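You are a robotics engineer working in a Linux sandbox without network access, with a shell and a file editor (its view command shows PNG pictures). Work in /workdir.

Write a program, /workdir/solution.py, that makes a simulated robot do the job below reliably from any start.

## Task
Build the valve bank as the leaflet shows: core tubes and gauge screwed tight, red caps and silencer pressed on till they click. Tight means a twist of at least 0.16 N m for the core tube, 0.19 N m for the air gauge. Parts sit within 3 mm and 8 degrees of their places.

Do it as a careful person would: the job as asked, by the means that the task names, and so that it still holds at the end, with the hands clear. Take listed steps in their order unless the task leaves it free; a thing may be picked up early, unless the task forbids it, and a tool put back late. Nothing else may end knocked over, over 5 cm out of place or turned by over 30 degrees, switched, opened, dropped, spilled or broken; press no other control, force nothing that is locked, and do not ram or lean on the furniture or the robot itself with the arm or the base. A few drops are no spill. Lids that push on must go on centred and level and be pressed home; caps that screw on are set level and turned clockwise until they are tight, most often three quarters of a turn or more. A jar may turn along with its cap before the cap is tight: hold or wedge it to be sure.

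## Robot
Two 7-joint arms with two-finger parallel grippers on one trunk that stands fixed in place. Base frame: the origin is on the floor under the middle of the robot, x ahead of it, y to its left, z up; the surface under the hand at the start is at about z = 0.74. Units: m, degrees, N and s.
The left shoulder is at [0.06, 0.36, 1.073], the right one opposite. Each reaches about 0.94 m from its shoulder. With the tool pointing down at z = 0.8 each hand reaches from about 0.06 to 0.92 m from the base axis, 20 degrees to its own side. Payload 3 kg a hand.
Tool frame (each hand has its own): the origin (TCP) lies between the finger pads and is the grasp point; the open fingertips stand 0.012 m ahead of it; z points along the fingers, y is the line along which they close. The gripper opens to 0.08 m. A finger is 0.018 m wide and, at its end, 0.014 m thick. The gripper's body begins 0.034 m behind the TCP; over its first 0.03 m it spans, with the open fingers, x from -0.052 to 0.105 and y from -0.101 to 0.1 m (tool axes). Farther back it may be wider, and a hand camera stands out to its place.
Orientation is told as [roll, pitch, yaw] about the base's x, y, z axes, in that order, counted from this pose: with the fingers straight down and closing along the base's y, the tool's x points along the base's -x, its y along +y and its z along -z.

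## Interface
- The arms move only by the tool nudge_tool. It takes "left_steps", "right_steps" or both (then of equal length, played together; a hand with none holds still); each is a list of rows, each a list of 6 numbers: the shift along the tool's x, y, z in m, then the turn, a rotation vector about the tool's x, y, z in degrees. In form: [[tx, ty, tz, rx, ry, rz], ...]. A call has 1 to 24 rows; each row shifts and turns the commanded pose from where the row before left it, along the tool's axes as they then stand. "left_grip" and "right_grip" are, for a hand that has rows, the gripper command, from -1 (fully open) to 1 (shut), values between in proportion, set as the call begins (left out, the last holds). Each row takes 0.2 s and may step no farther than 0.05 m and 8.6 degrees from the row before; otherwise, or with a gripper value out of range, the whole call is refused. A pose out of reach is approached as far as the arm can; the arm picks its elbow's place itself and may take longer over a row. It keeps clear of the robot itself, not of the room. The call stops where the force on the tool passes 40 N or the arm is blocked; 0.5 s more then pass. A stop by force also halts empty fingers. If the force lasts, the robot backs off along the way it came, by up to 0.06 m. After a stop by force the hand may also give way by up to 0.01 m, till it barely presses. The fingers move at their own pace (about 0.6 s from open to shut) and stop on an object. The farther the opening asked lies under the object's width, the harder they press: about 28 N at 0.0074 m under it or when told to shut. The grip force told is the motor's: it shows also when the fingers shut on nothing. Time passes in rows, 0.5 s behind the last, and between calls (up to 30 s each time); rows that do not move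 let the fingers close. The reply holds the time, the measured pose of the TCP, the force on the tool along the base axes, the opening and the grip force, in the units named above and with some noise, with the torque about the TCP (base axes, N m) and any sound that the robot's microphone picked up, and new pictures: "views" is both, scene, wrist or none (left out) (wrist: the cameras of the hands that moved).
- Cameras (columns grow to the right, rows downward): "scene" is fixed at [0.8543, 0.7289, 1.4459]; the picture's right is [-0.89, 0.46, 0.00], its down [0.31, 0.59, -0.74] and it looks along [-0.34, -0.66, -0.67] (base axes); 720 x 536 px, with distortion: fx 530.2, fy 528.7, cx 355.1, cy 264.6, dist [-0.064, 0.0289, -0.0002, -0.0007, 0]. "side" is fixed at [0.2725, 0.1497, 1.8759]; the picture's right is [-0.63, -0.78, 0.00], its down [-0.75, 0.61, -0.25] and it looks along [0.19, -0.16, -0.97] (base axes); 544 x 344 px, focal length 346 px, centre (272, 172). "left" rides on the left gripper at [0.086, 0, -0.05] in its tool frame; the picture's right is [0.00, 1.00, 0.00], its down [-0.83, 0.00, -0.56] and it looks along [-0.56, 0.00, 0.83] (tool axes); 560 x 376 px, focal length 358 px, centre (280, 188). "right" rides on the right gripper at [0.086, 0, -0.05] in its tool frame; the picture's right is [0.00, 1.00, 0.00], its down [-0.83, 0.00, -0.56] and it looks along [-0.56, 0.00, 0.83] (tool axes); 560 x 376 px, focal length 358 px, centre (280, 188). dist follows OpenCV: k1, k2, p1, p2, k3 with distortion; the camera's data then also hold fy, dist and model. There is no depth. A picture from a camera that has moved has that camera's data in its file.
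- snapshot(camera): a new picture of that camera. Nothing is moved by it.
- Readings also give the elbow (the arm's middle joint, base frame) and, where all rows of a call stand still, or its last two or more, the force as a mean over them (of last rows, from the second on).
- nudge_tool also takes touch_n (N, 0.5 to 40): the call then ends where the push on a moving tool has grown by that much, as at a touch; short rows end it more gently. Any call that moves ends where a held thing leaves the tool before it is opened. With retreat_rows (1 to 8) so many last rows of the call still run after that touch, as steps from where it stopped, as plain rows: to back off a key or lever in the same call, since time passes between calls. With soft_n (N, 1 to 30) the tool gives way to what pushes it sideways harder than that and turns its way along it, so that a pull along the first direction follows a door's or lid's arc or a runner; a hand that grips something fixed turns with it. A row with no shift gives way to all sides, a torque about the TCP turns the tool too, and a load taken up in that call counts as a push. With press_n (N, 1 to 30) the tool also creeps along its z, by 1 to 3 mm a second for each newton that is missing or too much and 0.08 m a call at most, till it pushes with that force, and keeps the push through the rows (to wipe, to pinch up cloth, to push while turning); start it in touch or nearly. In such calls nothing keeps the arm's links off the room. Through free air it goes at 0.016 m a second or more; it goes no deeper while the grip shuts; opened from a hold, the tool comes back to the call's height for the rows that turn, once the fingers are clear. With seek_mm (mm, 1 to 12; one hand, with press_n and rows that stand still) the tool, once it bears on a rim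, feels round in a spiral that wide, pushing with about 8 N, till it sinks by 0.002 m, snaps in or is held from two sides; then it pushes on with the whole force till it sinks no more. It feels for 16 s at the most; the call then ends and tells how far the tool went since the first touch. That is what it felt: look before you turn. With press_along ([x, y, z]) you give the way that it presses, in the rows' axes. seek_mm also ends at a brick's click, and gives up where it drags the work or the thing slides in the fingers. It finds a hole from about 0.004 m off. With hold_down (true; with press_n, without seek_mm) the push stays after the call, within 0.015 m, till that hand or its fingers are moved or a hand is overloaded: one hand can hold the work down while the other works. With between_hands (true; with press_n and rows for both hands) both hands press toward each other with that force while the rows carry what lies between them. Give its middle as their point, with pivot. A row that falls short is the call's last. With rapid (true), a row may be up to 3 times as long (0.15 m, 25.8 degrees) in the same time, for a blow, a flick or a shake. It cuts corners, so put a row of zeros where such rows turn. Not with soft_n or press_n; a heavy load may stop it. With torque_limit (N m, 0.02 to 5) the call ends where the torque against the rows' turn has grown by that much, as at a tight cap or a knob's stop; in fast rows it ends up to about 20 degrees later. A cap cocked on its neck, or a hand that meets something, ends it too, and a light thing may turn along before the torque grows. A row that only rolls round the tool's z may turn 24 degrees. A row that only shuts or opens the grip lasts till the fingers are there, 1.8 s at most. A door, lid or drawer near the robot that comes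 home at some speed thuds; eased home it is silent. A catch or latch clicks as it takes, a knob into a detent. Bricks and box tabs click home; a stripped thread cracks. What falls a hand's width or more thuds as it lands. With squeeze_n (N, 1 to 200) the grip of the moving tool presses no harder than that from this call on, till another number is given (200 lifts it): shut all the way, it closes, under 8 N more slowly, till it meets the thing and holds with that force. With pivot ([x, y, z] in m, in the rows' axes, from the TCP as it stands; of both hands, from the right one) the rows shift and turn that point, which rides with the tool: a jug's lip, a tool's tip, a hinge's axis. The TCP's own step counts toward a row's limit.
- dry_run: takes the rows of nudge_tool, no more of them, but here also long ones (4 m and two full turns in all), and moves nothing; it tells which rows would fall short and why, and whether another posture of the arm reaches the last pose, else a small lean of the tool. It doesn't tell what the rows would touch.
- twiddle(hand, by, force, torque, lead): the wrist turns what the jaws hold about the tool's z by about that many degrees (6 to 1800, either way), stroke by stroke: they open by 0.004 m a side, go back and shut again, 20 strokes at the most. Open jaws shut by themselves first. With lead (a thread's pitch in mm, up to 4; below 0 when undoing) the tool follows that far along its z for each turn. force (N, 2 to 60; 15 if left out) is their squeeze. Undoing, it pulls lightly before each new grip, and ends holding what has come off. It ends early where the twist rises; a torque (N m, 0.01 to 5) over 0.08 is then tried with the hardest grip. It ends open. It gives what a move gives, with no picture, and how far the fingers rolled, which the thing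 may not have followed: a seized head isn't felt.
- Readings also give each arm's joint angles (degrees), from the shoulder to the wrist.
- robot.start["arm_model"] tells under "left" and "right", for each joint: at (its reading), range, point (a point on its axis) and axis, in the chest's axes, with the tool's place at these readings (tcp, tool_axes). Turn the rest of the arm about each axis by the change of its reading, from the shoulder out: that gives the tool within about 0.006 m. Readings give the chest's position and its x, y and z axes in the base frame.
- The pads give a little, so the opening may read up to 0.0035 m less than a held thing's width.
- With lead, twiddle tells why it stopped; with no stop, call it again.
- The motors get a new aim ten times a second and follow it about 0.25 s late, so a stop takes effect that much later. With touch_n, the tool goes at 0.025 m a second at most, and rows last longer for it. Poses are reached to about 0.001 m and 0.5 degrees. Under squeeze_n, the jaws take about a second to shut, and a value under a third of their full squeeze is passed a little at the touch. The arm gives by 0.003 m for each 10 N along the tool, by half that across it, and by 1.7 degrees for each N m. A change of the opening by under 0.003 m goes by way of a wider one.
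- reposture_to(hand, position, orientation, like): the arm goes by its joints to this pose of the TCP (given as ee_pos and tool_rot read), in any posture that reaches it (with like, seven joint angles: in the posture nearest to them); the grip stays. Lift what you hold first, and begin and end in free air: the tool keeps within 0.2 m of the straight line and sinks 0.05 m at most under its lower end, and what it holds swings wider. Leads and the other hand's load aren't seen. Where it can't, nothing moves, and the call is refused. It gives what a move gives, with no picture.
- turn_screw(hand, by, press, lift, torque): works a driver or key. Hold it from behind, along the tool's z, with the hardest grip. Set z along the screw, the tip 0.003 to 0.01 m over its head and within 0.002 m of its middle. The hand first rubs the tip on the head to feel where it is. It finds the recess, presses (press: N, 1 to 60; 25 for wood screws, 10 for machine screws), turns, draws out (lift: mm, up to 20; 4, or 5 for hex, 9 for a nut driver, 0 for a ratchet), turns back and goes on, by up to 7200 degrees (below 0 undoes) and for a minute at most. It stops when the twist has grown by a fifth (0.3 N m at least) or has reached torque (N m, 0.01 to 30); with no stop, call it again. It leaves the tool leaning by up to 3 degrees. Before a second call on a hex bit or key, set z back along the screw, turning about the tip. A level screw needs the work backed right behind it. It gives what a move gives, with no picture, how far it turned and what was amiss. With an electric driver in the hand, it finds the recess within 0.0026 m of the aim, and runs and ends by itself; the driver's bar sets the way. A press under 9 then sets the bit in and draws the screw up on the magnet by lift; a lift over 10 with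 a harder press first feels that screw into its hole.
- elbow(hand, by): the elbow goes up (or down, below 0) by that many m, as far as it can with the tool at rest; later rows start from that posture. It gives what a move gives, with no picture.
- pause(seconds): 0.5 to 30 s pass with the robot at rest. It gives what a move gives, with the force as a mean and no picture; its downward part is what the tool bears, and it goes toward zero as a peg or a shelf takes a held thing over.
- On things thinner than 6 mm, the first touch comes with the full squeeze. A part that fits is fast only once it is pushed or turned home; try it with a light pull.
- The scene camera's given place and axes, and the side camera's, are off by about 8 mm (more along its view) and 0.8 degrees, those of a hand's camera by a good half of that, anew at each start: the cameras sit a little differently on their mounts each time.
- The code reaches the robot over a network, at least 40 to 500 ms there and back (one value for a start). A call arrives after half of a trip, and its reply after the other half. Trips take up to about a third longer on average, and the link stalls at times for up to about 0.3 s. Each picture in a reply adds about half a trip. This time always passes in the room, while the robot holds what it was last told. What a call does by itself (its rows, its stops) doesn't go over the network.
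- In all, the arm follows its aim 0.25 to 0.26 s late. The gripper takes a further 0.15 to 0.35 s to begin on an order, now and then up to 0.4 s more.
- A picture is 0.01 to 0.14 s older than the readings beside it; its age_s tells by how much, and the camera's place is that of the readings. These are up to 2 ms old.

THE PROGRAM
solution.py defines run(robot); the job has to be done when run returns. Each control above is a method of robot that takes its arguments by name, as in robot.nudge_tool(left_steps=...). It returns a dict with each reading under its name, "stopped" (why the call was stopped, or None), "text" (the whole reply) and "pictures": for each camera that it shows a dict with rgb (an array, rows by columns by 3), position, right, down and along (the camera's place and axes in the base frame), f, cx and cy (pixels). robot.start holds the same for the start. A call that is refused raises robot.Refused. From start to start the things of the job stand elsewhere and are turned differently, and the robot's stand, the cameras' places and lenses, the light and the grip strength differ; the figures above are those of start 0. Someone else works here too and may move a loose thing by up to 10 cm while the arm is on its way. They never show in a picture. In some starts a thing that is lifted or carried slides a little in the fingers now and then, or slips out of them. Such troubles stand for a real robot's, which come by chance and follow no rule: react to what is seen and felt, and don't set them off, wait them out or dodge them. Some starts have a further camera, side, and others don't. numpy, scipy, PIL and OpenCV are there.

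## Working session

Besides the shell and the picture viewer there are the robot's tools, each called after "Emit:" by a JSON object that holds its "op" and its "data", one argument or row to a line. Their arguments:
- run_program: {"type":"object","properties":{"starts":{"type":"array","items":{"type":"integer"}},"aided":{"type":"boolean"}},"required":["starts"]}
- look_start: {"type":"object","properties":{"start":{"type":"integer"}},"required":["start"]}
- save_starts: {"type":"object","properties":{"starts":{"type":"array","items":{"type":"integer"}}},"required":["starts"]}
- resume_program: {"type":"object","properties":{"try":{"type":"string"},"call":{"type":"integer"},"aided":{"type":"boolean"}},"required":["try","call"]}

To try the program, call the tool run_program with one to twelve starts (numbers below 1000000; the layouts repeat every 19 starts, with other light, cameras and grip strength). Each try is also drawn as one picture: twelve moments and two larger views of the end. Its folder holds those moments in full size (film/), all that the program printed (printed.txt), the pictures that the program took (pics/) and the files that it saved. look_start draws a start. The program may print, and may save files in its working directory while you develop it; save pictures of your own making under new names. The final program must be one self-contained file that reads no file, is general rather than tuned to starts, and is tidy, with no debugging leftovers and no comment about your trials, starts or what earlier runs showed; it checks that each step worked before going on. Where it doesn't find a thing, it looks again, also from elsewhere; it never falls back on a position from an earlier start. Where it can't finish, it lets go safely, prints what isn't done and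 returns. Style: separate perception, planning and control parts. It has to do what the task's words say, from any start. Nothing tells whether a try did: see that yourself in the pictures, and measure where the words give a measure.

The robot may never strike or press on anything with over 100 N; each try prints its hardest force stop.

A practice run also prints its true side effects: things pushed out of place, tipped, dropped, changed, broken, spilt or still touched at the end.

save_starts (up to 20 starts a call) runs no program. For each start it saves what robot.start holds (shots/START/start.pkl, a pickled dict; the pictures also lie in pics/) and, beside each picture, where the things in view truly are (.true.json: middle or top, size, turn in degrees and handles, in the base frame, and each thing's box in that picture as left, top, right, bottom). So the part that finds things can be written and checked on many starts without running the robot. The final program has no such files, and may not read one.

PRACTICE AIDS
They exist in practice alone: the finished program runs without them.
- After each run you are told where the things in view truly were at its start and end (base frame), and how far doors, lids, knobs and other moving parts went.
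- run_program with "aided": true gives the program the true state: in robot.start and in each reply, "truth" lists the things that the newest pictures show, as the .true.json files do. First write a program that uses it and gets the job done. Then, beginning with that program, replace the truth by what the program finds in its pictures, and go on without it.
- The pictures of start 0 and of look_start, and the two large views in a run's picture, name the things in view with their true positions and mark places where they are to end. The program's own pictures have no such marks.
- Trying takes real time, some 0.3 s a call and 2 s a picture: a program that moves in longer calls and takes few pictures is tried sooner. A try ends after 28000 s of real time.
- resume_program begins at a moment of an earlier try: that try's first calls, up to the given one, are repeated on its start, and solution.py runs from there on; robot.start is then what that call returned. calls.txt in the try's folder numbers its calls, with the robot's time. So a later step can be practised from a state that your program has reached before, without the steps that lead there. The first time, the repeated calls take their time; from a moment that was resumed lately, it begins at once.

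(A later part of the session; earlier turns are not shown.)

```bash
cd /workdir; cat src/40_planning.py
```

```text
# ======================================================================================
# Planning
# ======================================================================================

HOVER = 0.06        # how far the hand stays back for its last look
WIDEST = 0.08
STROKE = 130        # how far the last joint is turned from its middle, either way
FOLDED, STRETCHED = 0.215, 0.719        # the least and the most from the shoulder to the wrist
PITCHES = (0, -15, -22, -25, 15, 25, 35, 45, 50)
PITCH_RANGE = (-26, 69)
HAND_BODY = Shape(Solid(np.array([(x, y, z) for y in (-101, 101) for x, z in (
                      (35, -34), (-40, -34), (-52, -46), (-52, -150), (35, -150))]) * MM, None),
                  box((0, 106), (-30, 30), (-150, -35)),
                  drum([(60, -280), (60, -100)], sides=10))
WRIST = Shape(drum([(45, -65), (70, -30), (70, 30), (45, 65)], sides=8))


@dataclass(frozen=True)
class Hand:
    """What one arm can reach."""
    name: str
    side: int

    @property
    def shoulder(self):
        return np.array([0.06, 0.36 * self.side, 1.073])

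    @property
    def parked(self):
        return pose((0.33, 0.52 * self.side, 1.05), attitude())

    def wrist(self, T):
        inward, along = (self.shoulder - T[:3, 3]) * [1, 1, 0], T[:3, 2]
        return T[:3, 3] - 0.207 * along + 0.088 * unit(inward - (inward @ along) * along)

    def stretch(self, T):
        return np.linalg.norm(self.wrist(T) - self.shoulder)

    def easy_spin(self, T):
        """The tool's yaw at which the last joint stands in the middle of its range."""
        return heading(T[:3, 3] - self.shoulder) - 45 * self.side

    def spin(self, T):
        return self.easy_spin(T) + wrap(lean_and_spin(T[:3, :3])[1] - self.easy_spin(T))

    def strain(self, T, spin=0):
        """How awkward a pose is, given the best turn of the last joint; infinite if out of reach."""
        stretch, turned = self.stretch(T), self.spin(T) - self.easy_spin(T)
        if not FOLDED < stretch < STRETCHED or abs(turned) > 148:
            return np.inf
        return (np.interp(stretch, (FOLDED, 0.26, 0.62, 0.705, STRETCHED), (6, 0, 0, 3, 12))
                + ((turned - spin) / 100) ** 2)

    def path(self, start, end, stride, swivel=7.5):
        """Poses along a straight line; the tool turns the way round that the last joint allows."""
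        a, b = (np.r_[T[:3, 3], lean_and_spin(T[:3, :3])[0], self.spin(T)] for T in (start, end))
        turning = np.linalg.norm((b - a)[3:5]) + abs(b - a)[6]
        count = int(np.ceil(max(np.linalg.norm((b - a)[:3]) / stride, turning / swivel, 1e-6)))
        return [pose(v[:3], turn(*v[3:6]) @ attitude(v[6])) for v in np.linspace(a, b, count + 1)]


HANDS = (Hand("left", 1), Hand("right", -1))


def outlooks(yaw, first=None):
    """Hands and poses from which the cameras cover the table, beginning on the side of a spot."""
    stations = ((0.33, 0.47, 0), (0.33, 0.15, 0), (0.48, 0.0, 0), (0.63, 0.15, 0), (0.66, 0.33, 50),
                (0.66, 0.5, 0), (0.52, 0.42, -100))
    hands = HANDS if first is None or first[1] > 0 else HANDS[::-1]
    return [(hand, pose((x, y * hand.side, 1.0), attitude((turned + yaw) * hand.side)))
            for hand in hands for x, y, turned in stations]


def tours(manifold):
    """Hands and poses from which each camera sees the collars from many sides."""
    stations = ((0.0, 0.19, 0, 0), (0.0, 0.16, -90, 0), (0.0, 0.18, -160, 0), (0.06, 0.21, -90, -12),
                (0.02, 0.17, 50, 0), (0.045, 0.14, 0, 20), (0.06, 0.125, 0, 0))
    return [(hand, pose(manifold[:3, 3] + (0, y * hand.side, z), attitude(yaw * hand.side, pitch)))
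            for hand in HANDS[::-1] for y, z, yaw, pitch in stations]


class Obstacles:
    """The table, the wall behind it and the things on it, as something to keep clear of."""

    def __init__(self, scene, without=None):
        points = np.vstack([thing.cloud for thing in scene.others(without)])
        self.points, self.wall = points[points[:, 2] > TABLE_Z + 2 * MM], scene.far_edge

    def clearance(self, shape, T, floor=TABLE_Z):
        """How far a shape stays from all of it, counted up to 30 mm."""
        corners = apply(T, shape.corners)
        low, high = corners.min(axis=0), corners.max(axis=0)
        least = min(low[2] - floor, self.wall - high[0], 0.03)
        if least < 0:
            return least
        near = self.points[((self.points > low - least) & (self.points < high + least)).all(axis=1)]
        return shape.distance(apply(inverse(T), near)).min(initial=least)

    def body_room(self, hand, T):
        room = self.clearance(HAND_BODY, T) - 2 * MM
        return room if room < 0 else min(room, self.clearance(WRIST, pose(hand.wrist(T))))

    def squeeze_in(self, hand, T, width):
        """The best opening for the fingers around something that wide, with its cost."""
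        body, options = self.body_room(hand, T), [(np.inf, None)]
        for cost, spare in ((0.0, 0.016), (0.7, 0.009), (2.0, 0.005)) if body > 0 else ():
            opening = min(round(width + spare, 3), WIDEST)
            room = min(body + 2 * MM, self.clearance(fingers(opening), T, floor=TABLE_Z - 5 * MM))
            if room > 0.3 * MM:
                options.append((cost + 6 * ramp(room, 5 * MM, 0), opening))
            if room > 5 * MM:
                break
        return min(options, key=lambda option: option[0])

    def route(self, hand, start, end, opening, load=None):
        """The corners of the lowest way that passes well over everything; None if there is none."""
        def free(T):
            carried = [(fingers(round(opening, 3)), T)] + ([(load.shape, T @ load.pose)] if load else [])
            return (hand.stretch(T) > FOLDED
                    and all(self.clearance(*body, floor=TABLE_Z + 0.05) > 0.016 for body in carried)
                    and self.clearance(HAND_BODY, T, floor=TABLE_Z + 0.05) > 0.012 and self.body_room(hand, T) > 0.01)

        inward = pose((0.45, (start[1, 3] + end[1, 3]) / 2, TABLE_Z), attitude())
        for via, z in itertools.product(([], [inward]), np.arange(min(start[2, 3], end[2, 3]), 1.13, 0.012)):
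            corners = [at_height(T, max(z, T[2, 3])) for T in (start, *via, end)]
            if all(free(T) for a, b in itertools.pairwise(corners) for T in hand.path(a, b, 0.02, swivel=12)):
                return [*corners, end]
        return None

    def stroke(self, hand, position, opening):
        """The first and last yaw of the longest clockwise turn that the upright hand is free to make."""
        def free(yaw):
            T = pose(position, attitude(yaw))
            return min(self.body_room(hand, T), self.clearance(fingers(round(opening, 3)), T) - 1 * MM) > 0

        yaws = hand.easy_spin(pose(position)) + np.arange(STROKE, -STROKE - 1, -5)
        longest = max((list(run) for clear, run in itertools.groupby(yaws, free) if clear), key=len, default=[0, 0])
        return longest[0], longest[-1]

    def viewpoints(self, spot, distance=0.24):
        """Up to three hand poses that show a spot of the table from different sides."""
        options = []
        for hand, yaw, pitch, farther in itertools.product(HANDS, range(0, 360, 30), (0, 20, -15), (0, 0.1)):
            R = attitude(yaw, pitch)
            T = pose([*spot[:2], TABLE_Z + 0.02] - R @ apply(CAMERA_MOUNT, (0, 0, distance + farther)), R)
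            cost = hand.strain(T) + abs(pitch) / 15 + 20 * farther + 2 * (hand.side * spot[1] < 0)
            if (cost < np.inf and T[0, 3] > 0.28 and hand.stretch(T) > 0.25
                    and min(self.body_room(hand, T), self.clearance(fingers(WIDEST), T)) > 0.02):
                options.append((cost, hand, yaw, T))
        chosen = []
        for option in sorted(options, key=lambda option: option[0]):
            if all(abs(wrap(option[2] - other[2])) > 70 for other in chosen):
                chosen.append(option)
        return [(hand, T) for _, hand, _, T in chosen[:3]]


@dataclass
class Move:
    """One hand takes a part at pick and lets go at place, where it is seated or on the table."""
    hand: Hand
    part: Thing
    width: float
    pick: np.ndarray
    opening: float
    place: np.ndarray
    release: float
    seated: bool
    cost: float

    def __post_init__(self):
        self.result = self.place @ inverse(self.pick) @ self.part.pose


def pitches_for(kind, held, up, pitch):
    """The tool's pitches at which a part, taken at a pitch, has the given side up."""
    if not kind.round:
        x, y, z = held[:3, :3] @ up
        return {round(np.degrees(np.arctan2(x, -z)), 3)} if abs(y) < 0.2 else set()
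    tilt = angle_between(up, UP)
    if abs(held[1, 2]) > 0.5:
        return {pitch} if abs(tilt - 90) < 15 else set()
    return {round(wrap(np.degrees(np.arctan2(held[0, 2], -held[2, 2])) + side * tilt), 3) for side in (-1, 1)}


class Planner:
    """Finds the next move for a part: onto its seat, or to the table so that it gets there later."""

    def __init__(self, scene, part):
        self.scene, self.part, self.kind = scene, part, part.kind
        self.obstacles = Obstacles(scene, without=part)

    @cached_property
    def free_spots(self):
        """Open places of the table, those between the arms first."""
        grid = np.array(list(itertools.product(np.arange(0.37, 0.72, 0.02), np.arange(-0.44, 0.45, 0.02), [TABLE_Z])))
        grid = grid[self.scene.inland[cell_of(grid)] > 0.05]
        room = KDTree(self.obstacles.points[:, :2]).query(grid[:, :2])[0]
        cost = abs(grid[:, 1]) + 0.5 * abs(grid[:, 0] - 0.43) + 3 * np.maximum(0.09 - room, 0)
        spots = []
        for k in cost.argsort():
            if room[k] > 0.055 and all(flat_distance(grid[k], spot) > 0.07 for spot in spots):
                spots.append(grid[k])
        return spots[:10]

    def grasps(self, part, pitches):
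        """Cost, hand, pitch, width and tool pose of the ways to close the fingers on a part."""
        foot, axis = part.cloud[:, 2].min(), part.pose[:3, 2]
        for grip in self.kind.grips:
            closing = np.cross(UP, axis) if grip.axis is None else part.pose[:3, grip.axis]
            if abs(closing[2]) > 0.3:
                continue
            standing = grip.axis is None and abs(axis[2]) > 0.99
            yaws = range(0, 360, 10) if standing else [heading(closing) - 90, heading(closing) + 90]
            point = apply(part.pose, np.array(grip.point) * MM)
            if axis[2] < -0.99 and grip.axis is None:
                point = part.middle
            for hand, yaw, pitch in itertools.product(HANDS, yaws, pitches):
                R = attitude(yaw, pitch)
                strain = hand.strain(pose(point - PAD * R[:, 2], R))
                for aside in (0, 4 * MM, -4 * MM) if strain < np.inf else ():
                    position = point - R @ (aside, 0, PAD)
                    tips = position[2] + 12 * MM * R[2, 2] - 9.5 * MM * abs(R[2, 0])
                    T = pose(position + max(foot + 1.5 * MM - tips, 0) * UP, R)
                    yield strain + grip.cost + 3 * bool(aside) + abs(pitch) / 12, hand, pitch, grip.width * MM, T

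    def placings(self, hand, held, pitch, seat, up):
        """Cost, tool pose and part's pose of the ways to put down a part that was taken at a pitch."""
        kind, options = self.kind, []
        if HAND_BODY.distance(apply(held, kind.shape.corners)).min() < 2 * MM:
            return options
        for exact in pitches_for(kind, held, up, pitch):
            lean = 0 if seat is not None or abs(exact - pitch) < 30 else kind.lean if up[2] > 0.99 else 18
            for short in {0, lean / 2, lean}:
                tilt = exact - np.sign(exact - pitch) * short
                yaws = range(0, 360, 30 if seat is None else 15) if PITCH_RANGE[0] < tilt < PITCH_RANGE[1] else []
                if yaws and seat is not None and not kind.round:
                    yaws = [heading(seat[:, 0]) - heading(attitude(0, tilt) @ held[:3, 0])]
                for yaw, (rank, spot) in itertools.product(yaws, enumerate(self.free_spots if seat is None else [seat])):
                    R = attitude(yaw, tilt) @ held[:3, :3]
                    result = self.scene.resting(kind, R, spot[None])[0] if seat is None else pose(seat[:3, 3], R)
                    place = result @ inverse(held)
                    wound_back = STROKE if seat is not None and kind.thread and tilt == 0 else 0
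                    cost = hand.strain(place, wound_back) + 0.4 * rank + short / 3 + abs(tilt) / 30
                    options.append((cost, place, result))
        return sorted(options, key=lambda option: option[0])

    def best_placing(self, hand, width, placings, useful):
        best = (np.inf, None, None)
        for cost, place, result in itertools.takewhile(lambda placing: placing[0] < best[0], placings):
            crowding, release = self.obstacles.squeeze_in(hand, place, width)
            if cost + crowding < best[0] and useful(result):
                best = (cost + crowding, place, release)
        return best if best[0] < np.inf else None

    def moves(self, part, seat=None, up=UP, pitches=PITCHES, useful=lambda result: True):
        """The moves that put a part on a seat, or else on the table with a side up, the cheapest first."""
        order, placed = itertools.count(), {}
        urgency = 6 * ramp(abs(apply(inverse(self.scene.manifold.pose), part.middle)[0]), 0.17, 0.1)
        queue = [(cost - urgency, next(order), grasp) for cost, *grasp in self.grasps(part, pitches)]
        heapq.heapify(queue)
        while queue:
            cost, _, entry = heapq.heappop(queue)
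            if isinstance(entry, Move):
                yield entry
                continue
            hand, pitch, width, pick = entry
            held = inverse(pick) @ part.pose
            key = (hand, *(held[:3, 2:] if self.kind.round else held).round(4).flat)
            crowding, opening = self.obstacles.squeeze_in(hand, pick, width) if placed.get(key, True) else (0, None)
            if opening and key not in placed:
                placings = self.placings(hand, held, pitch, seat, np.array(up, float))
                placed[key] = self.best_placing(hand, width, placings, useful)
            if opening and placed[key]:
                price, place, release = placed[key]
                move = Move(hand, part, width, pick, opening, place, release, seat is not None, cost + crowding + price)
                heapq.heappush(queue, (move.cost, next(order), move))

    def hindrance(self):
        """The cost of the easiest way to take the part at all."""
        best = 50.0
        for cost, hand, _, width, pick in sorted(self.grasps(self.part, PITCHES), key=lambda grasp: grasp[0]):
            if cost < best:
                best = min(best, cost + self.obstacles.squeeze_in(hand, pick, width)[0])
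        return best

    def straight(self, part, seat):
        """Moves onto the seat with the fingers straight down."""
        return self.moves(part, seat, pitches=[0] if rest_of(part) == 0 else [])

    def slanted(self, part, seat):
        """Series of other moves that bring a part on: to a better rest, or onto its seat if it can't stand."""
        if not self.kind.lean:
            yield self.moves(part, seat)
        for up in self.kind.rests[0 if self.kind.lean else 2:rest_of(part)]:
            yield self.moves(part, up=up)

    def shifts(self, seat=None):
        """Moves that keep the part's rest and bring it to an open place, from where it can get on."""
        known = {}

        def useful(result):
            key = tuple((result[:3, 2:] if self.kind.round else result).round(2).flat)
            if key not in known and seat is not None:
                there = replace(self.part, pose=result)
                known[key] = any(itertools.chain(self.straight(there, seat), *self.slanted(there, seat)))
            return known.get(key, True)

        return self.moves(self.part, up=self.kind.rests[rest_of(self.part)], useful=useful)


def scouting(scene, spot):
    """Hand poses that show every patch of the table from two sides, the patches near a spot first."""
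    grid = np.array(list(itertools.product(np.arange(0.32, 1.0, 0.18), np.arange(-0.66, 0.67, 0.22), [TABLE_Z])))
    middle = scene.manifold.middle if spot is None else spot
    patches = sorted(grid[scene.inland[cell_of(grid)] > 0], key=lambda patch: flat_distance(patch, middle))
    for side, patch in itertools.product((0, 1), patches):
        yield from Obstacles(scene).viewpoints(patch)[side:side + 1]


def whole_way(scene, move, start):
    """The corners of the hand's way from a pose through a whole move; None if there is no free way."""
    kind, load = move.part.kind, replace(move.part, pose=inverse(move.pick) @ move.part.pose)
    over = shifted(move.place, (0.02 + move.seated * (kind.mouth - kind.home)) * UP)
    there = Obstacles(scene).route(move.hand, start, backed(move.pick, HOVER), move.opening)
    on = there and Obstacles(scene, without=move.part).route(move.hand, move.pick, over, move.width, load)
    return on and [*there, move.pick, *on, move.place]


def best_of(*series):
    return itertools.islice(heapq.merge(*series, key=attrgetter("cost")), 16)


def unblocking_moves(scene, part):
    for neighbour in sorted(scene.loose, key=part.clearance):
        if neighbour is not part and part.clearance(neighbour) < 0.05:
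            yield from best_of(Planner(scene, neighbour).shifts())


def clearing_moves(scene, kind):
    """Moves that take away the loose parts that this step would hem in."""
    before, after = copy.copy(scene), copy.copy(scene)
    before.loose = after.loose = []
    after.fitted = scene.fitted + [Thing(kind.shape, seat, kind) for seat in scene.seats(kind)]
    for part in itertools.chain(*map(scene.parts, STEPS[STEPS.index(kind):])):
        near = any(flat_distance(part.middle, seat[:, 3]) < 0.16 for seat in scene.seats(kind))
        hindrance = Planner(after, part).hindrance() if near else 0
        if hindrance > 7 and hindrance > Planner(before, part).hindrance() + 5:
            yield from best_of(Planner(scene, part).shifts())
            yield from unblocking_moves(scene, part)


def next_moves(scene, kind):
    """The moves worth trying for the next part of a kind, the best first."""
    if kind is not STEPS[0] and len(scene.seats(kind)) == len(kind.seats):
        yield from clearing_moves(scene, kind)
    parts = sorted(scene.parts(kind), key=lambda part: -part.middle[1])
    pairs = [(Planner(scene, part), seat) for part, seat in zip(parts, scene.seats(kind))]
    yield from best_of(*(planner.straight(planner.part, seat) for planner, seat in pairs))
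    for planner, seat in pairs:
        for series in planner.slanted(planner.part, seat):
            yield from best_of(series)
    for planner, seat in pairs:
        yield from best_of(planner.shifts(seat))
        yield from best_of(planner.moves(planner.part, seat))
    for part in parts:
        yield from unblocking_moves(scene, part)
```

```bash
cd /workdir; cat src/50_control.py
```

```text
# ======================================================================================
# Control
# ======================================================================================

STILL = [0.0] * 6
MOST_ROWS = 24
SHUT, EMPTY = 0.0, 4 * MM
FULL_SQUEEZE, SCREW_SQUEEZE = 200, 24
LEAD = 1 * MM


class Trouble(Exception):
    """A step has not worked out, and may be tried again."""


class Defeat(Exception):
    """The job cannot be finished."""


def difference(a, b):
    """The shift and the turn that lead from one pose to another, along the first one's axes."""
    step = inverse(a) @ b
    return step[:3, 3], Rotation.from_matrix(step[:3, :3]).as_rotvec(degrees=True)


def close(a, b, distance, angle):
    shift, twist = difference(a, b)
    return np.linalg.norm(shift) < distance and np.linalg.norm(twist) < angle


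class Rig:
    """The robot, its newest reply, and how many parts it has heard click in and not pop out again."""

    def __init__(self, robot):
        self.robot, self.reply, self.clicks = robot, robot.start, 0

    def ask(self, tool, **arguments):
        try:
            return getattr(self.robot, tool)(**arguments)
        except self.robot.Refused as refusal:
            raise Trouble(f"the robot refused a call: {refusal}") from refusal

    def act(self, tool, **arguments):
        """Makes a call that moves the robot and returns why it was stopped, or None."""
        self.reply = self.ask(tool, **arguments)
        sounds = " ".join(line for line in self.reply["text"].splitlines() if line.startswith("heard"))
        self.clicks += sounds.count("snap") - sounds.count("pop")
        return self.reply["stopped"]


class Arm:
    """Moves one arm by poses in the base frame.

    The goal is the pose that it is held at; the load is the part that it holds, in the tool's frame."""

    def __init__(self, rig, hand):
        self.rig, self.hand, self.name = rig, hand, hand.name
        self.calibration = Calibration()
        self.goal, self.load = self.pose, None
        self.first_posture = self.reading("joint angles").tolist()

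    def reading(self, name):
        return np.array(self.rig.reply[f"{self.name}_{name}"])

    @property
    def pose(self):
        roll, pitch, yaw = self.reading("tool_rot")
        return pose(self.reading("ee_pos"), attitude(yaw, pitch, roll))

    @property
    def gap(self):
        return float(self.reading("finger_gap"))

    @property
    def swivel(self):
        """How far the elbow has swung from the top, about the line from the shoulder to the wrist."""
        line = unit(self.hand.wrist(self.pose) - self.hand.shoulder)
        elbow = self.reading("elbow") - self.hand.shoulder
        return angle_between(np.cross(line, elbow), np.cross(line, UP))

    def raise_elbow(self, allowed=15):
        if self.swivel > allowed:
            self.rig.act("elbow", hand=self.name, by=0.25)

    def rows_through(self, corners, stride, swivel=7.5):
        rows = []
        for start, end in itertools.pairwise([self.goal, *corners]):
            if not close(start, end, 0.01 * MM, 0.01):
                path = self.hand.path(start, end, stride, swivel)
                rows += [np.concatenate(difference(a, b)).tolist() for a, b in itertools.pairwise(path)] + [STILL]
        return rows or [STILL]

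    def play(self, rows, opening=None, **options):
        """Plays rows and returns why they ended early, or None."""
        if opening is not None:
            options[f"{self.name}_grip"] = float(np.clip(1 - 2 * opening / WIDEST, -1, 1))
        for first in range(0, len(rows), MOST_ROWS):
            batch = rows[first:first + MOST_ROWS]
            stop = self.rig.act("nudge_tool", **{f"{self.name}_steps": batch}, **options)
            for row in batch:
                self.goal = self.goal @ pose(row[:3], turn(*row[3:]))
            if not stop and "out of reach" in self.rig.reply["text"]:
                stop = "the pose is out of reach"
            if stop or "press_n" in options or not close(self.goal, self.pose, 2 * MM, 2):
                self.goal = self.pose
            if stop:
                return stop
        return None

    def reaches(self, corners):
        rows = [row for row in self.rows_through(corners, stride=1.0, swivel=60) if row is not STILL]
        return not rows or "short by" not in self.rig.ask("dry_run", **{f"{self.name}_steps": rows})["text"]

    def move(self, *corners, stride=0.04, **options):
        stop = self.play(self.rows_through(corners, stride), **options)
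        if stop:
            raise Trouble(f"the {self.name} arm was held up: {stop}")

    def back_off(self):
        self.move(backed(self.goal, HOVER), stride=0.02)

    def unwind(self):
        """Rises as far as it can and goes to the parked pose by its joints, into a posture like the first."""
        parked = self.hand.parked
        self.play(self.rows_through([at_height(self.goal, parked[2, 3] + 0.03)], stride=0.03))
        self.rig.act("reposture_to", hand=self.name, position=parked[:3, 3].tolist(), orientation=[0, 0, 0],
                     like=self.first_posture)
        self.goal = self.pose

    def settle(self, target, tolerance=0.35 * MM):
        """Goes to a pose and works off the error that friction in the joints leaves."""
        for _ in range(5):
            self.move(target, stride=0.015)
            miss, twist = difference(target, self.pose)
            if np.linalg.norm(miss * [1, 1, 0.5]) < tolerance and np.linalg.norm(twist) < 0.6:
                return
            self.goal = target @ pose(0.6 * miss, turn(*0.6 * twist))

    def feel(self, target, force, stride=2 * MM):
        """Goes slowly toward a pose and tells whether it met something on the way."""
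        return bool(self.play(self.rows_through([target], stride)[:-1] or [STILL], touch_n=force))

    def push(self, force, rows=(STILL,) * 3, **options):
        """Presses straight down."""
        return self.play(list(rows), press_n=force, press_along=(-self.goal[2, :3]).tolist(), **options)

    def roll(self, angle, pace=24, lead=0.0, **options):
        """Turns clockwise about the fingers, as seen from behind, and returns why it ended early, or None."""
        count = max(1, int(np.ceil(abs(angle) / pace)))
        return self.play([[0.0, 0.0, lead * angle / 360 / count, 0.0, 0.0, angle / count]] * count, **options)

    def grip(self, opening, squeeze=FULL_SQUEEZE):
        self.play([STILL], opening, squeeze_n=squeeze)

    def let_go(self, opening):
        """Opens the fingers and returns the load, if any, as it was left."""
        part, self.load = self.load and replace(self.load, pose=self.pose @ self.load.pose), None
        self.grip(opening)
        return part

    def look(self):
        """A picture of the hand's camera, taken at rest."""
        self.play([STILL], views="wrist")
        return View(self.rig.reply["pictures"][self.name], self.reading("ee_pos"), self.gap, self.calibration)
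```

```bash
cd /workdir; cat src/60_job.py
```

```text
class Cell:
    """Both arms and the scene: takes the hands about and looks for things."""

    def __init__(self, robot):
        self.rig = Rig(robot)
        self.arms = {hand: Arm(self.rig, hand) for hand in HANDS}
        self.scene = None

    def route(self, arm, target, opening):
        if self.scene is None:
            return [target]
        width = arm.gap if arm.load else max(opening, arm.gap)
        return Obstacles(self.scene).route(arm.hand, arm.goal, target, width, arm.load)

    def travel(self, arm, target, opening=SHUT):
        """Takes the hand over everything to a pose; empty fingers take the opening on the way."""
        corners = self.route(arm, target, opening)
        if corners is None:
            raise Trouble(f"there is no free way for the {arm.name} arm")
        arm.raise_elbow()
        if arm.load:
            arm.move(*corners, stride=0.025)
        else:
            arm.move(*corners, opening=opening, squeeze_n=FULL_SQUEEZE)
        arm.raise_elbow()

    def visit(self, arm, target):
        """Takes the empty hand to a pose if it can get there, and tells whether it did."""
        corners = self.route(arm, target, WIDEST)
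        with suppress(Trouble):
            if corners and arm.reaches(corners):
                self.travel(arm, target, WIDEST)
                return True
        return False

    def park(self, arm):
        if not close(arm.goal, arm.hand.parked, 0.01, 5) and not self.visit(arm, arm.hand.parked):
            arm.unwind()

    def arm_for(self, hand):
        """The arm of a hand, once the other one is out of its way."""
        for arm in self.arms.values():
            if arm.hand is not hand:
                self.park(arm)
        arm = self.arms[hand]
        arm.raise_elbow()
        if arm.swivel > 35:
            arm.unwind()
        return arm

    def views_from(self, stations):
        """A view from each (hand, pose) that can be got at."""
        for hand, T in stations:
            arm = self.arm_for(hand)
            if self.visit(arm, T):
                yield arm.look()

    def survey(self):
        """Finds the manifold, calibrates the cameras on it and finds everything else."""
        overview = []
        for yaw in (0, 40, -40):
            overview += self.views_from(outlooks(yaw))
            manifold = find_manifold(overview)
            if manifold is not None:
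                views = overview + list(self.views_from(tours(manifold)))
                manifold, error = calibrate(views, manifold)
                if error < 1.0:
                    self.scene = Scene(manifold, overview)
                    self.scene.discover(views)
                    self.scene.comb(STEPS, views, upright=True)
                    return self.search(STEPS, views=views)
        raise Defeat("the manifold was not found")

    def search(self, kinds, spot=None, views=()):
        """Looks around a spot, and then all over the table, till no part of the kinds is missing."""
        scene, views = self.scene, list(views)

        def look(stations):
            for view in self.views_from(itertools.takewhile(lambda _: any(map(scene.lacks, kinds)), stations)):
                views.append(view)
                scene.update(views[-3:], kinds)

        if spot is not None:
            look(Obstacles(scene).viewpoints(spot))
            scene.comb(kinds, views, near=spot)
        look(outlooks(yaw=25, first=spot))
        scene.comb(kinds, views)
        look(scouting(scene, spot))

    def reconsider(self, kind):
        """Resets the arms, looks again at the parts of a kind and searches for any that are in doubt."""
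        for hand in HANDS:
            self.park(self.arm_for(hand))
            self.arms[hand].unwind()
        for part in self.scene.parts(kind):
            views = list(self.views_from(Obstacles(self.scene).viewpoints(part.middle)))
            self.scene.update(views, [kind])
            if part in self.scene.loose and part.score < SURE and rest_of(part):
                self.scene.disbelieve(part)
        self.search([kind])


class Screwing:
    """Screws in a part that sits on its thread, by turning the hand about the fingers."""

    def __init__(self, cell, arm, kind, seat):
        self.cell, self.arm, self.kind, self.seat = cell, arm, kind, seat[:3, 3]
        self.thread, self.turned = kind.thread, 0.0
        self.width, self.height = kind.grips[0].width * MM, kind.grips[0].point[2] * MM + PAD

    def come_over(self, position, opening):
        """Brings the open hand over the part, wound back; returns how far it is free to turn there."""
        arm = self.arm
        first, last = Obstacles(self.cell.scene).stroke(arm.hand, position, opening)
        if first - last < 20:
            raise Defeat("there is no room to turn the hand")
        if angle_between(arm.goal[:3, 2], -UP) > 3 or flat_distance(arm.goal[:, 3], position) > 3 * MM:
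            arm.back_off()
            self.cell.travel(arm, pose(position + HOVER * UP, attitude(first)), opening + 8 * MM)
            arm.feel(pose(position, attitude(first)), force=6, stride=5 * MM)
        arm.grip(opening)
        arm.roll(arm.hand.spin(arm.goal) - first)
        arm.raise_elbow(allowed=35)
        return first - last

    def run_down(self):
        """Turns the part down its thread in long strokes; the hand may hold it already. Ends open."""
        arm, opening, jams = self.arm, self.width + 9 * MM, 0
        enough = self.turned + self.thread.angle + 60
        while self.turned < enough:
            rise = self.kind.travel * max(1 - self.turned / self.thread.angle, 0)
            position = self.seat + (self.height + rise) * UP
            if arm.gap < self.width + 2 * MM:
                span = arm.hand.spin(arm.goal) - Obstacles(self.cell.scene).stroke(arm.hand, position, opening)[1]
            else:
                span = self.come_over(position, opening)
                arm.settle(pose(position, attitude(arm.hand.spin(arm.goal))), tolerance=0.6 * MM)
                arm.grip(SHUT, squeeze=SCREW_SQUEEZE)
                if abs(arm.gap - self.width) > 3 * MM:
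                    arm.grip(opening)
                    raise Trouble(f"the {self.kind.name} is not on its seat")
            start = arm.hand.spin(arm.pose)
            stop = arm.roll(span, lead=LEAD, torque_limit=0.1, squeeze_n=SCREW_SQUEEZE)
            stroke = start - arm.hand.spin(arm.pose)
            jammed = stop and self.turned + stroke < 0.85 * self.thread.angle
            if jammed:
                jams += 1
                arm.roll(-stroke, lead=LEAD)
            else:
                self.turned += max(stroke, 10)
            arm.grip(opening)
            if jams > 5:
                raise Defeat(f"the {self.kind.name} jams in its thread")
            if stop and not jammed:
                return

    def is_down(self, T):
        """Feels with the palm for the part's top; leaves the hand just clear of it."""
        arm = self.arm
        arm.settle(shifted(T, 4 * MM * UP), tolerance=0.6 * MM)
        if not arm.feel(shifted(T, -3 * MM * UP), force=3) or arm.pose[2, 3] > T[2, 3] + 0.4 * MM:
            return False
        arm.settle(at_height(T, arm.pose[2, 3] + 0.6 * MM))
        return True

    def tighten(self):
        """Turns slowly till the twist is well past tight, and tells whether it got there."""
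        arm, nut = self.arm, self.thread.nut
        height = self.kind.shape.corners[:, 2].max() - PALM + 1.6 * MM if nut else self.height
        position, opening = self.seat + height * UP, nut + 11 * MM if nut else self.width + 9 * MM
        for _ in range(4):
            span = self.come_over(position, opening)
            arm.roll(max(span / 2 - 25, 0))
            wound = pose(position, attitude(arm.hand.spin(arm.goal)))
            if not nut:
                arm.settle(wound)
            elif not self.is_down(wound):
                return False
            arm.grip(SHUT, squeeze=SCREW_SQUEEZE)
            stop = arm.roll(min(span, 48), pace=2, torque_limit=self.thread.tight + 0.08)
            arm.grip(opening)
            if stop and "torque" in stop:
                return True
        return False

    def run(self):
        for _ in range(3):
            try:
                self.run_down()
                if self.tighten():
                    return
            except Trouble as trouble:
                if self.turned < 360:
                    raise
                print(f"Trying again: {trouble}.")
                self.arm.grip(self.arm.gap + 6 * MM)
        raise Defeat(f"the {self.kind.name} does not get tight")


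class Errand:
    """One move of one part, from the last look at it till the hand has backed off."""

    def __init__(self, cell, move):
        self.cell, self.scene, self.move = cell, cell.scene, move
        self.arm, self.part, self.kind = cell.arm_for(move.hand), move.part, move.part.kind

    def aim(self):
        """Looks at the part from close by and corrects the move."""
        arm, move, part, before = self.arm, self.move, self.part, self.part.pose
        self.cell.travel(arm, backed(move.pick, HOVER), move.opening)
        view = arm.look()
        self.scene.review(part, [view])
        self.scene.discover([view], reach=0.22, wanted=())
        pick = part.pose @ inverse(before) @ move.pick
        if part not in self.scene.loose or not close(pick, move.pick, 8 * MM, 12):
            raise Trouble(f"the {self.kind.name} is not where it was thought to be")
        _, opening = Obstacles(self.scene, without=part).squeeze_in(arm.hand, pick, move.width)
        if opening is None:
            raise Trouble(f"the fingers have no room at the {self.kind.name}")
        self.move = replace(move, pick=pick, opening=opening)

    def take(self):
        arm, move, part = self.arm, self.move, self.part
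        arm.move(backed(move.pick, HOVER - 5 * MM), opening=move.opening)
        if arm.feel(move.pick, force=6, stride=5 * MM) and not close(arm.pose, move.pick, 1.5 * MM, 3):
            raise Trouble(f"the fingers met something on their way to the {self.kind.name}")
        arm.settle(move.pick, tolerance=0.6 * MM)
        arm.grip(SHUT)
        if arm.gap < EMPTY:
            self.scene.disbelieve(part)
        if abs(arm.gap - move.width + 0.5 * MM) > 3 * MM:
            raise Trouble(f"the fingers did not close on the {self.kind.name}")
        self.scene.loose.remove(part)
        arm.load = replace(part, pose=inverse(move.pick) @ part.pose)

    def carry(self, result):
        """Brings the load to just over a pose, and finds out how it sits in the fingers by then."""
        arm = self.arm
        self.cell.travel(arm, shifted(result, 0.02 * UP) @ inverse(arm.load.pose))
        view = arm.look()
        if arm.gap < EMPTY:
            raise Trouble(f"the {self.kind.name} has slipped out")
        arm.load.pose = pose_in_hand(arm.load, view)

    def lower(self, target, opening):
        """Lowers the load toward a pose till it touches, and lets go."""
        self.arm.feel(target, force=2)
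        if self.arm.gap < EMPTY:
            raise Trouble(f"the {self.kind.name} has slipped out")
        self.scene.loose.append(self.scene.settled(self.arm.let_go(opening)))

    def set_down(self, result, opening):
        self.carry(result)
        place = result @ inverse(self.arm.load.pose)
        self.arm.move(shifted(place, 0.012 * UP))
        self.lower(shifted(place, -6 * MM * UP), opening)

    def insert(self):
        """Brings the load into its seat, as far as it goes without being screwed or pressed.

        Returns how far the fingers may open there."""
        arm, move, kind = self.arm, self.move, self.kind

        def tool_at(height):
            return at_height(move.result, TABLE_Z + height) @ inverse(arm.load.pose)

        def entered():
            if arm.gap < EMPTY:
                raise Trouble(f"the {kind.name} has slipped out")
            return (arm.pose @ arm.load.pose)[2, 3] < TABLE_Z + kind.entered

        self.carry(at_height(move.result, TABLE_Z + kind.mouth))
        _, release = Obstacles(self.scene).squeeze_in(arm.hand, tool_at(kind.home), move.width)
        if release is None:
            raise Trouble(f"the {kind.name} has slid too far in the fingers")
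        arm.settle(tool_at(kind.mouth + 4 * MM))
        arm.feel(tool_at(kind.home - 3 * MM), force=4)
        for attempt in range(4):
            if entered():
                break
            if attempt % 2 and not kind.round:
                held = arm.goal @ arm.load.pose
                turns = [held @ pose(rotation=turn(z=yaw)) @ inverse(arm.load.pose) for yaw in (3, -3, 0)]
                arm.push(6, arm.rows_through(turns, stride=MM, swivel=1))
            else:
                arm.push(8, seek_mm=3)
        if not entered():
            raise Trouble(f"the {kind.name} does not go into its seat")
        if (arm.pose @ arm.load.pose)[2, 3] > TABLE_Z + kind.home + kind.travel + 1.5 * MM:
            arm.push(6)
        return release

    def press(self, clicks):
        """Presses down, harder and harder till the count of clicks has passed the given one."""
        for force in (10, 16, 24):
            self.arm.push(force)
            if self.cell.rig.clicks > clicks:
                return

    def tamp(self, part, clicks):
        """Presses on a part's top with the shut fingertips."""
        arm = self.arm
        top = pose([*part.pose[:2, 3], part.cloud[:, 2].max() + TIPS])
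        top[:3, :3] = attitude(arm.hand.spin(arm.goal))
        self.cell.travel(arm, backed(top, 0.03), SHUT)
        arm.settle(backed(top, 6 * MM))
        if arm.feel(backed(top, -3 * MM), force=3, stride=1 * MM):
            self.press(clicks)
        arm.back_off()

    def fit(self):
        arm, kind, rig = self.arm, self.kind, self.cell.rig
        fitted, clicks = Thing(kind.shape, self.move.result, kind), rig.clicks
        release = self.insert()
        if kind.clicks:
            self.press(clicks)
        if kind.thread and angle_between(arm.goal[:3, 2], -UP) < 3:
            arm.load = None
        else:
            arm.let_go(release)
        if kind.thread:
            Screwing(self.cell, arm, kind, fitted.pose).run()
        arm.back_off()
        if not kind.thread and is_missing(fitted, arm.look(), self.scene.things):
            raise Trouble(f"the {kind.name} is not seen on its seat")
        for part in (fitted, *reversed(self.scene.fitted)):
            if kind.clicks and part.kind.clicks and rig.clicks <= clicks:
                self.tamp(part, clicks)
        if kind.clicks and rig.clicks <= clicks:
            raise Trouble(f"the {kind.name} has not clicked")
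        self.scene.fitted.append(fitted)

    def abort(self):
        """Gets the hand free: a load goes back where it came from, or else straight down."""
        arm, move = self.arm, self.move
        if arm.load:
            arm.grip(SHUT)
        for put_away in (lambda: self.set_down(self.part.pose, move.opening),
                         lambda: self.lower(at_height(arm.goal, TABLE_Z), move.opening)):
            with suppress(Trouble):
                if arm.load and arm.gap > EMPTY:
                    put_away()
        arm.let_go(max(arm.gap + 4 * MM, move.opening) if arm.reading("grip_force") > 3 else arm.gap)
        with suppress(Trouble):
            arm.back_off()

    def run(self):
        try:
            self.aim()
            self.take()
            if self.move.seated:
                self.fit()
            else:
                self.set_down(self.move.result, self.move.release)
                self.arm.back_off()
        except (Trouble, Defeat):
            self.abort()
            raise


def choose(cell, kind, failed):
    """The best move that has not failed before and that the arm can make; None if there is none."""
    for move in next_moves(cell.scene, kind):
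        if any(close(move.pick, pick, 6 * MM, 25) for pick in failed):
            continue
        arm = cell.arm_for(move.hand)
        corners = whole_way(cell.scene, move, arm.goal)
        if corners and arm.reaches(corners):
            return move
    return None


def fit_all(cell, kind):
    """Does one step of the leaflet."""
    failed, setbacks = [], 0
    for _ in range(6 * len(kind.seats) + 14):
        if not cell.scene.seats(kind):
            return
        move = choose(cell, kind, failed)
        if move is None:
            failed, setbacks = [], setbacks + 1
            if setbacks > 3:
                break
            cell.reconsider(kind)
            continue
        try:
            Errand(cell, move).run()
        except Trouble as trouble:
            print(f"Trying again: {trouble}.")
            failed.append(move.pick)
            cell.search([move.part.kind], spot=cell.arms[move.hand].pose[:3, 3])
    if cell.scene.seats(kind):
        raise Defeat(f"no further {kind.name} could be fitted")


def report(scene):
    counts = [(kind, len(scene.seats(kind) if scene else kind.seats)) for kind in STEPS]
    undone = [f"{count} x {kind.name}" for kind, count in counts if count]
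    print(f"Not fitted: {', '.join(undone)}." if undone else "The valve bank is built.")


def run(robot):
    cell = Cell(robot)
    try:
        cell.survey()
        for kind in STEPS:
            fit_all(cell, kind)
    except (Trouble, Defeat) as reason:
        print(f"Giving up: {reason}.")
    for arm in cell.arms.values():
        with suppress(Trouble):
            cell.park(arm)
    report(cell.scene)
```

```bash
cd /workdir; cat dev/dlog.py; cat dev/sl.sh; cat dev/mk.sh; cat dev/rv.py; W=200 sh dev/sl.sh 015_start129 | head -80
```

```text
# ---------------- development logging ----------------
import pickle, time, traceback, functools
LOG = open('log.txt', 'w'); CALLS = open('replies.txt', 'w'); DATA = open('views.pkl', 'wb'); JOB = []; NV = [0]; NC = [0]
def log(*a):
    t = JOB[0].rig.reply['time_s'] if JOB else 0
    print('%4.0f #%d' % (t, NC[0]), *a, file=LOG, flush=True)
def f3(v, n=4): return '(' + ' '.join(f'{x:.{n}f}' for x in v) + ')'
def ypr(T):
    y, p, r = Rotation.from_matrix(T[:3, :3] @ FINGERS_DOWN).as_euler('ZYX', degrees=True)
    return '%.3f %.3f %.3f y%d p%d' % (*T[:3, 3], round(y), round(p))
def desc(p): return '%s%s t%d s%.2f' % (p.kind.name, f3(p.middle), angle_between(p.pose[:3, 2], UP), p.score)
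TN = {'plunger': 'valve plunger', 'core tube': 'core tube', 'coil': 'valve coil', 'cap': 'coil cap', 'air gauge': 'air gauge', 'silencer': 'exhaust silencer'}
def true_of(kind, xyz):
    L = [t for t in JOB[0].rig.reply.get('truth') or [] if t['name'] == TN[kind.name] and np.linalg.norm(np.subtract(t['centre'], xyz)) < 0.15]
    if not L: return ''
    t = min(L, key=lambda t: np.linalg.norm(np.subtract(t['centre'], xyz)))
    return 'TRUE d=%s tilt %s yaw %s' % (f3((np.array(t['centre']) - xyz) * 1000, 1), t['tilt'], t['yaw'])
_ask = Rig.ask
def ask(self, tool, **kw):
    r = _ask(self, tool, **kw); NC[0] += 1
    h = kw.get('hand') or ('left' if 'left_steps' in kw else 'right')
    opts = {k: v for k, v in kw.items() if not k.endswith('steps')}
    extra = ' | '.join(x[:260] for x in r['text'].split('\n') if not x.startswith(('left_', 'right_', 'chest', 'time_s')) and 'allow a turn' not in x)
    if tool == 'dry_run':
        print(NC[0], 'dry', h, {k: v for k, v in r.items() if k not in ('text', 'truth', 'pictures') and not k.startswith(('left_', 'right_', 'chest'))}, extra, file=CALLS, flush=True)
        if 'short' in r['text']: log('  veto', extra[:200])
    else:
        print(NC[0], f"t={r['time_s']:.1f} {h} n={len(kw.get(h+'_steps', []))} {opts} p={r[h+'_ee_pos']} r={r[h+'_tool_rot']} F={r[h+'_ft_force']} T={r[h+'_ft_torque']} gap={r[h+'_finger_gap']} gf={r[h+'_grip_force']} el={r[h+'_elbow'][2]} q={r[h+'_joint angles']}".replace(', ', ' '), extra, file=CALLS, flush=True)
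        if 'heard' in r['text'] and 'snap' not in r['text']: log('  HEARD', [x for x in r['text'].split('\n') if 'heard' in x])
        if r['stopped'] and not any(w in r['stopped'] for w in ('as was asked', 'amount asked', 'it sank')): log('  STOP', r['stopped'][:200])
        if 'leant' in r['text']: log('  LEANT', extra[:100])
        if r[h + '_elbow'][2] < 0.95: log('  LOW ELBOW', r[h + '_elbow'])
    return r
Rig.ask = ask
_look = Arm.look
def look(self):
    v = _look(self); r = self.rig.reply; p = dict(r['pictures'][self.name]); p['png'] = cv2.imencode('.png', p.pop('rgb')[..., ::-1])[1].tobytes()
    sc = JOB[0].scene; dump = lambda L: [(t.kind.name, t.pose, t.score) for t in L]
    pickle.dump(dict(n=NV[0], hand=self.name, pic=p, tcp=r[self.name + '_ee_pos'], gap=self.gap, truth=r.get('truth'), mount=self.calibration.mount, gain=self.calibration.gain,
                     load=self.load and dump([self.load])[0], loose=sc and dump(sc.loose), fitted=sc and dump(sc.fitted), manifold=sc and sc.manifold.pose), DATA); DATA.flush()
    v.n = NV[0]; NV[0] += 1
    return v
Arm.look = look
def after(owner, name, say):
    f = getattr(owner, name) if owner else globals()[name]
    @functools.wraps(f)
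    def g(*a, **k):
        t = time.process_time(); c = NC[0]
        try: r = f(*a, **k)
        except Trouble as e:
            if not getattr(e, 'told', 0): log('  TROUBLE in', name, e); e.told = 1
            raise
        m = say(r, *a, **k)
        if m: log(m, ('cpu %.0f' % (time.process_time() - t)) if time.process_time() - t > 6 else '')
        return r
    setattr(owner, name, g) if owner else globals().__setitem__(name, g)
def foot(arm): return 'foot %.1f' % (((arm.pose @ arm.load.pose)[2, 3] - TABLE_Z) * 1000) if arm.load else 'z %.4f' % arm.pose[2, 3]
after(None, 'calibrate', lambda r, *a: 'manifold %s %.2f err %.2f' % (f3(r[0][:2, 3]), heading(r[0][:, 0]), r[1]))
after(Cell, 'survey', lambda r, s: 'survey: ' + ' '.join('%s %d' % (k.name, sum(p.kind is k for p in s.scene.loose)) for k in STEPS) + ' blocks %d leaflets %d odd: ' % (len(s.scene.blocks), len(s.scene.leaflets)) + '; '.join(desc(p) for p in s.scene.loose if rest_of(p)))
after(None, 'choose', lambda m, *a: 'MOVE %s %s [%s] o%.3f -> [%s] %s c%.1f' % (desc(m.part), m.hand.name, ypr(m.pick), m.opening, ypr(m.place), 'seat' if m.seated else 'TABLE', m.cost) if m else 'NO MOVE')
_aim = Errand.aim
def aim(s):
    m = s.move
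    try: _aim(s)
    finally: log('  aim v%d corr %s %s %s' % (NV[0] - 1, f3((s.move.pick - m.pick)[:2, 3] * 1000, 1), desc(s.part) if s.move is m else 's%.2f' % s.part.score, true_of(s.kind, s.part.middle)))
Errand.aim = aim
_pih = pose_in_hand
def pose_in_hand(load, view):
    r = _pih(load, view); d, w = difference(load.pose, r); th = Thing(load.shape, view.tool @ r)
    log('  hand v%d' % view.n, 'SLID %s %s' % (f3(d * 1000, 1), f3(w, 0)) if np.abs(d).max() > 1e-6 else '', 's%.2f' % own_score(th, [view], []), 'gap', view.gap, true_of(load.kind, th.middle))
    return r
_miss = is_missing
def is_missing(thing, view, others):
    r = _miss(thing, view, others); m = Match(thing, [view], others)
    log('  check v%d' % view.n, thing.kind.name, 'MISSING' if r else '', m.sightings and 'share %.2f broad %.2f col %.2f edge %.2f' % (m.sightings[0].share, m.rate(thing.pose[None], True)[0], *[x[0] for x in m.fits(thing.pose[None], True)]), true_of(thing.kind, thing.middle))
    return r
for _n in ('aim', 'take', 'carry', 'fit', 'lower'): after(Errand, _n, lambda *a: None)
after(Errand, 'abort', lambda r, s: '  ABORTED gap %.4f' % s.arm.gap)
after(Errand, 'insert', lambda r, s: '  in ' + foot(s.arm) + ' ' + true_of(s.kind, apply(s.move.result, s.kind.shape.middle)))
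after(Arm, 'push', lambda r, arm, force, *a, **k: '  push %d%s %s %s' % (force, ' seek' if k else '', foot(arm), 'snap' if 'snap' in arm.rig.reply['text'] else ''))
after(Arm, 'unwind', lambda r, arm: '  UNWIND ' + arm.name)
after(Errand, 'tamp', lambda r, s, p, c: '  TAMP %s %d' % (desc(p), s.cell.rig.clicks - c))
after(Cell, 'reconsider', lambda r, s, k: '  RECONSIDERED ' + k.name)
after(Screwing, 'run_down', lambda r, s: '  run_down %d' % s.turned)
after(Screwing, 'tighten', lambda r, s: '  tighten %s z %.4f ' % (r, s.arm.pose[2, 3]))
after(Errand, 'set_down', lambda r, s, res, o: '  set ' + desc(s.scene.loose[-1]) + ' ' + true_of(s.scene.loose[-1].kind, s.scene.loose[-1].middle))
_comb = Scene.comb
def comb(s, kinds, views, **k):
    n, t, L = len(s.loose), time.process_time(), [x.name for x in kinds if s.lacks(x)]; _comb(s, kinds, views, **k)
    if L: log('  comb', L, list(k), 'cpu %.0f' % (time.process_time() - t), [desc(p) for p in s.loose[n:]])
Scene.comb = comb
after(Scene, 'update', lambda r, s, v, *a: '  update v%d lacks %s' % (v[-1].n, [k.name for k in STEPS if s.lacks(k)]))
after(Scene, 'disbelieve', lambda r, s, p: '  GONE ' + desc(p))
_disc = Scene.discover
def discover(self, views, *a, **k):
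    n = len(self.loose); _disc(self, views, *a, **k)
    if n or self.fitted:
        for p in self.loose[n:]: log('  NEW', desc(p), true_of(p.kind, p.middle))
Scene.discover = discover
_init = Cell.__init__
def init(self, robot): _init(self, robot); JOB.append(self)
Cell.__init__ = init
_Sinit = Scene.__init__
def sinit(self, *a):
    _Sinit(self, *a); pickle.dump((self.manifold.pose, self.inland.astype(np.float16), self.far_edge, self.heights.astype(np.float32), [t.pose for t in self.leaflets], [t.pose for t in self.blocks]), open('scene.pkl', 'wb'))
Scene.__init__ = sinit
_run = run
def run(robot):
    try: _run(robot)
    except Exception: log(traceback.format_exc()); print('CRASH')
    import resource; log('END cpu %.0f' % time.process_time(), 'MB', resource.getrusage(0).ru_maxrss // 1024, 'clicks', JOB[0].rig.clicks)
# short log: only what is unusual
for r in "$@"; do echo "== $r"; grep -E 'odd: [a-z]|TABLE|TROUBLE|STOP|HEARD|NEW|comb|ELBOW|False|Trace|Error|END|SLID|UNWIND|TAMP|LEANT|RECONS|NO MOVE|MISSING|GONE' /workdir/runs/$r/log.txt | cut -c1-${W:-170}; done
cd /workdir; cat src/*.py > solution.py; [ "$1" = log ] && cat dev/dlog.py >> solution.py; python -m py_compile solution.py && (python -m pyflakes solution.py 2>/dev/null | head -20); wc -l solution.py
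exec(open('/workdir/dev/lib.py').read())
KN={k.name:k for k in STEPS}
def records(run):
    f=open(f'/workdir/runs/{run}/views.pkl','rb'); L=[]
    while True:
        try: L.append(pickle.load(f))
        except EOFError: return L
def view_of(d):
    p=dict(d['pic']); p['rgb']=cv2.imdecode(np.frombuffer(p.pop('png'),np.uint8),1)[...,::-1].copy()
    v=View(p,d['tcp'],d['gap'],Calibration(d['mount'],d['gain'])); v.truth=d['truth']; return v
def thing(t): return Thing(KN[t[0]].shape,t[1],KN[t[0]],t[2])
def scene_at(run,d):
    M,inl,far,hs,L,B=pickle.load(open(f'/workdir/runs/{run}/scene.pkl','rb')); sc=Scene.__new__(Scene); sc.manifold=Thing(MANIFOLD,M); sc.phantoms=[]; sc.inland,sc.far_edge,sc.heights=inl.astype(np.float32),far,hs.astype(float)
    sc.leaflets=[Thing(LEAFLET,p) for p in L]; sc.blocks=[Thing(BLOCK,p) for p in B]; sc.fitted=[thing(t) for t in d['fitted']]; sc.loose=[thing(t) for t in d['loose']]; return sc
def desc(p): return '%s%s t%d s%.2f'%(p.kind.name,p.middle.round(4),angle_between(p.pose[:3,2],UP),p.score)
def sheet(ims,cols,f='/workdir/view/a.png'):
    h=max(i.shape[0] for i in ims); w=max(i.shape[1] for i in ims); S=np.zeros((h*-(-len(ims)//cols),w*cols,3),np.uint8)
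    for k,i in enumerate(ims): S[k//cols*h:k//cols*h+i.shape[0],k%cols*w:k%cols*w+i.shape[1]]=i
    cv2.imwrite(f,S)
if __name__=='__main__':
    R=records(sys.argv[1]); ims=[bgr(view_of(R[int(n)])) for n in sys.argv[2:]]; sheet(ims,min(2,len(ims)))
== 015_start129
 161 #110   STOP stopped in row 12 (left hand): the held thing left the tool; the commanded pose is now the measured one
 164 #110   TROUBLE in carry the left arm was held up: stopped in row 12 (left hand): the held thing left the tool; the commanded pose is now the measured one
 189 #125   comb ['plunger'] ['near'] cpu 18 []
 273 #171   comb ['plunger'] [] cpu 73 []
 550 #314   NEW plunger(0.9303 0.3571 0.7458) t90 s0.50 
 673 #380 NO MOVE 
 679 #384   UNWIND left 
 681 #386   UNWIND right 
 696 #395   GONE plunger(0.9303 0.3571 0.7458) t90 s0.50 
 765 #443   comb ['plunger'] [] cpu 61 []
1060 #600   NEW plunger(0.9048 0.3252 0.7458) t90 s0.53 
1060 #600   RECONSIDERED plunger cpu 114
1070 #602 MOVE plunger(0.9048 0.3252 0.7458) t90 s0.53 left [0.903 0.327 0.756 y-47 p-25] o0.054 -> [0.427 0.100 0.756 y0 p-25] TABLE c21.8 cpu 9
1077 #604   GONE plunger(0.9048 0.3252 0.7458) t90 s0.53 
1077 #604   TROUBLE in aim the plunger is not where it was thought to be
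1098 #616   comb ['plunger'] ['near'] cpu 0 []
1163 #662   comb ['plunger'] [] cpu 63 []
1483 #840 NO MOVE 
1491 #845   UNWIND left 
1493 #847   UNWIND right 
1557 #894   comb ['plunger'] [] cpu 64 []
1855 #1050   NEW plunger(0.9595 0.3790 0.7458) t90 s0.46 
1855 #1050   RECONSIDERED plunger cpu 124
1855 #1050 NO MOVE 
1866 #1057   UNWIND left 
1869 #1059   UNWIND right 
1876 #1063   GONE plunger(0.9595 0.3790 0.7458) t90 s0.46 
1939 #1109   comb ['plunger'] [] cpu 65 []
2322 #1309   RECONSIDERED plunger cpu 133
2322 #1309 NO MOVE 
2329 #1311 END cpu 694 MB 545 clicks 0
```

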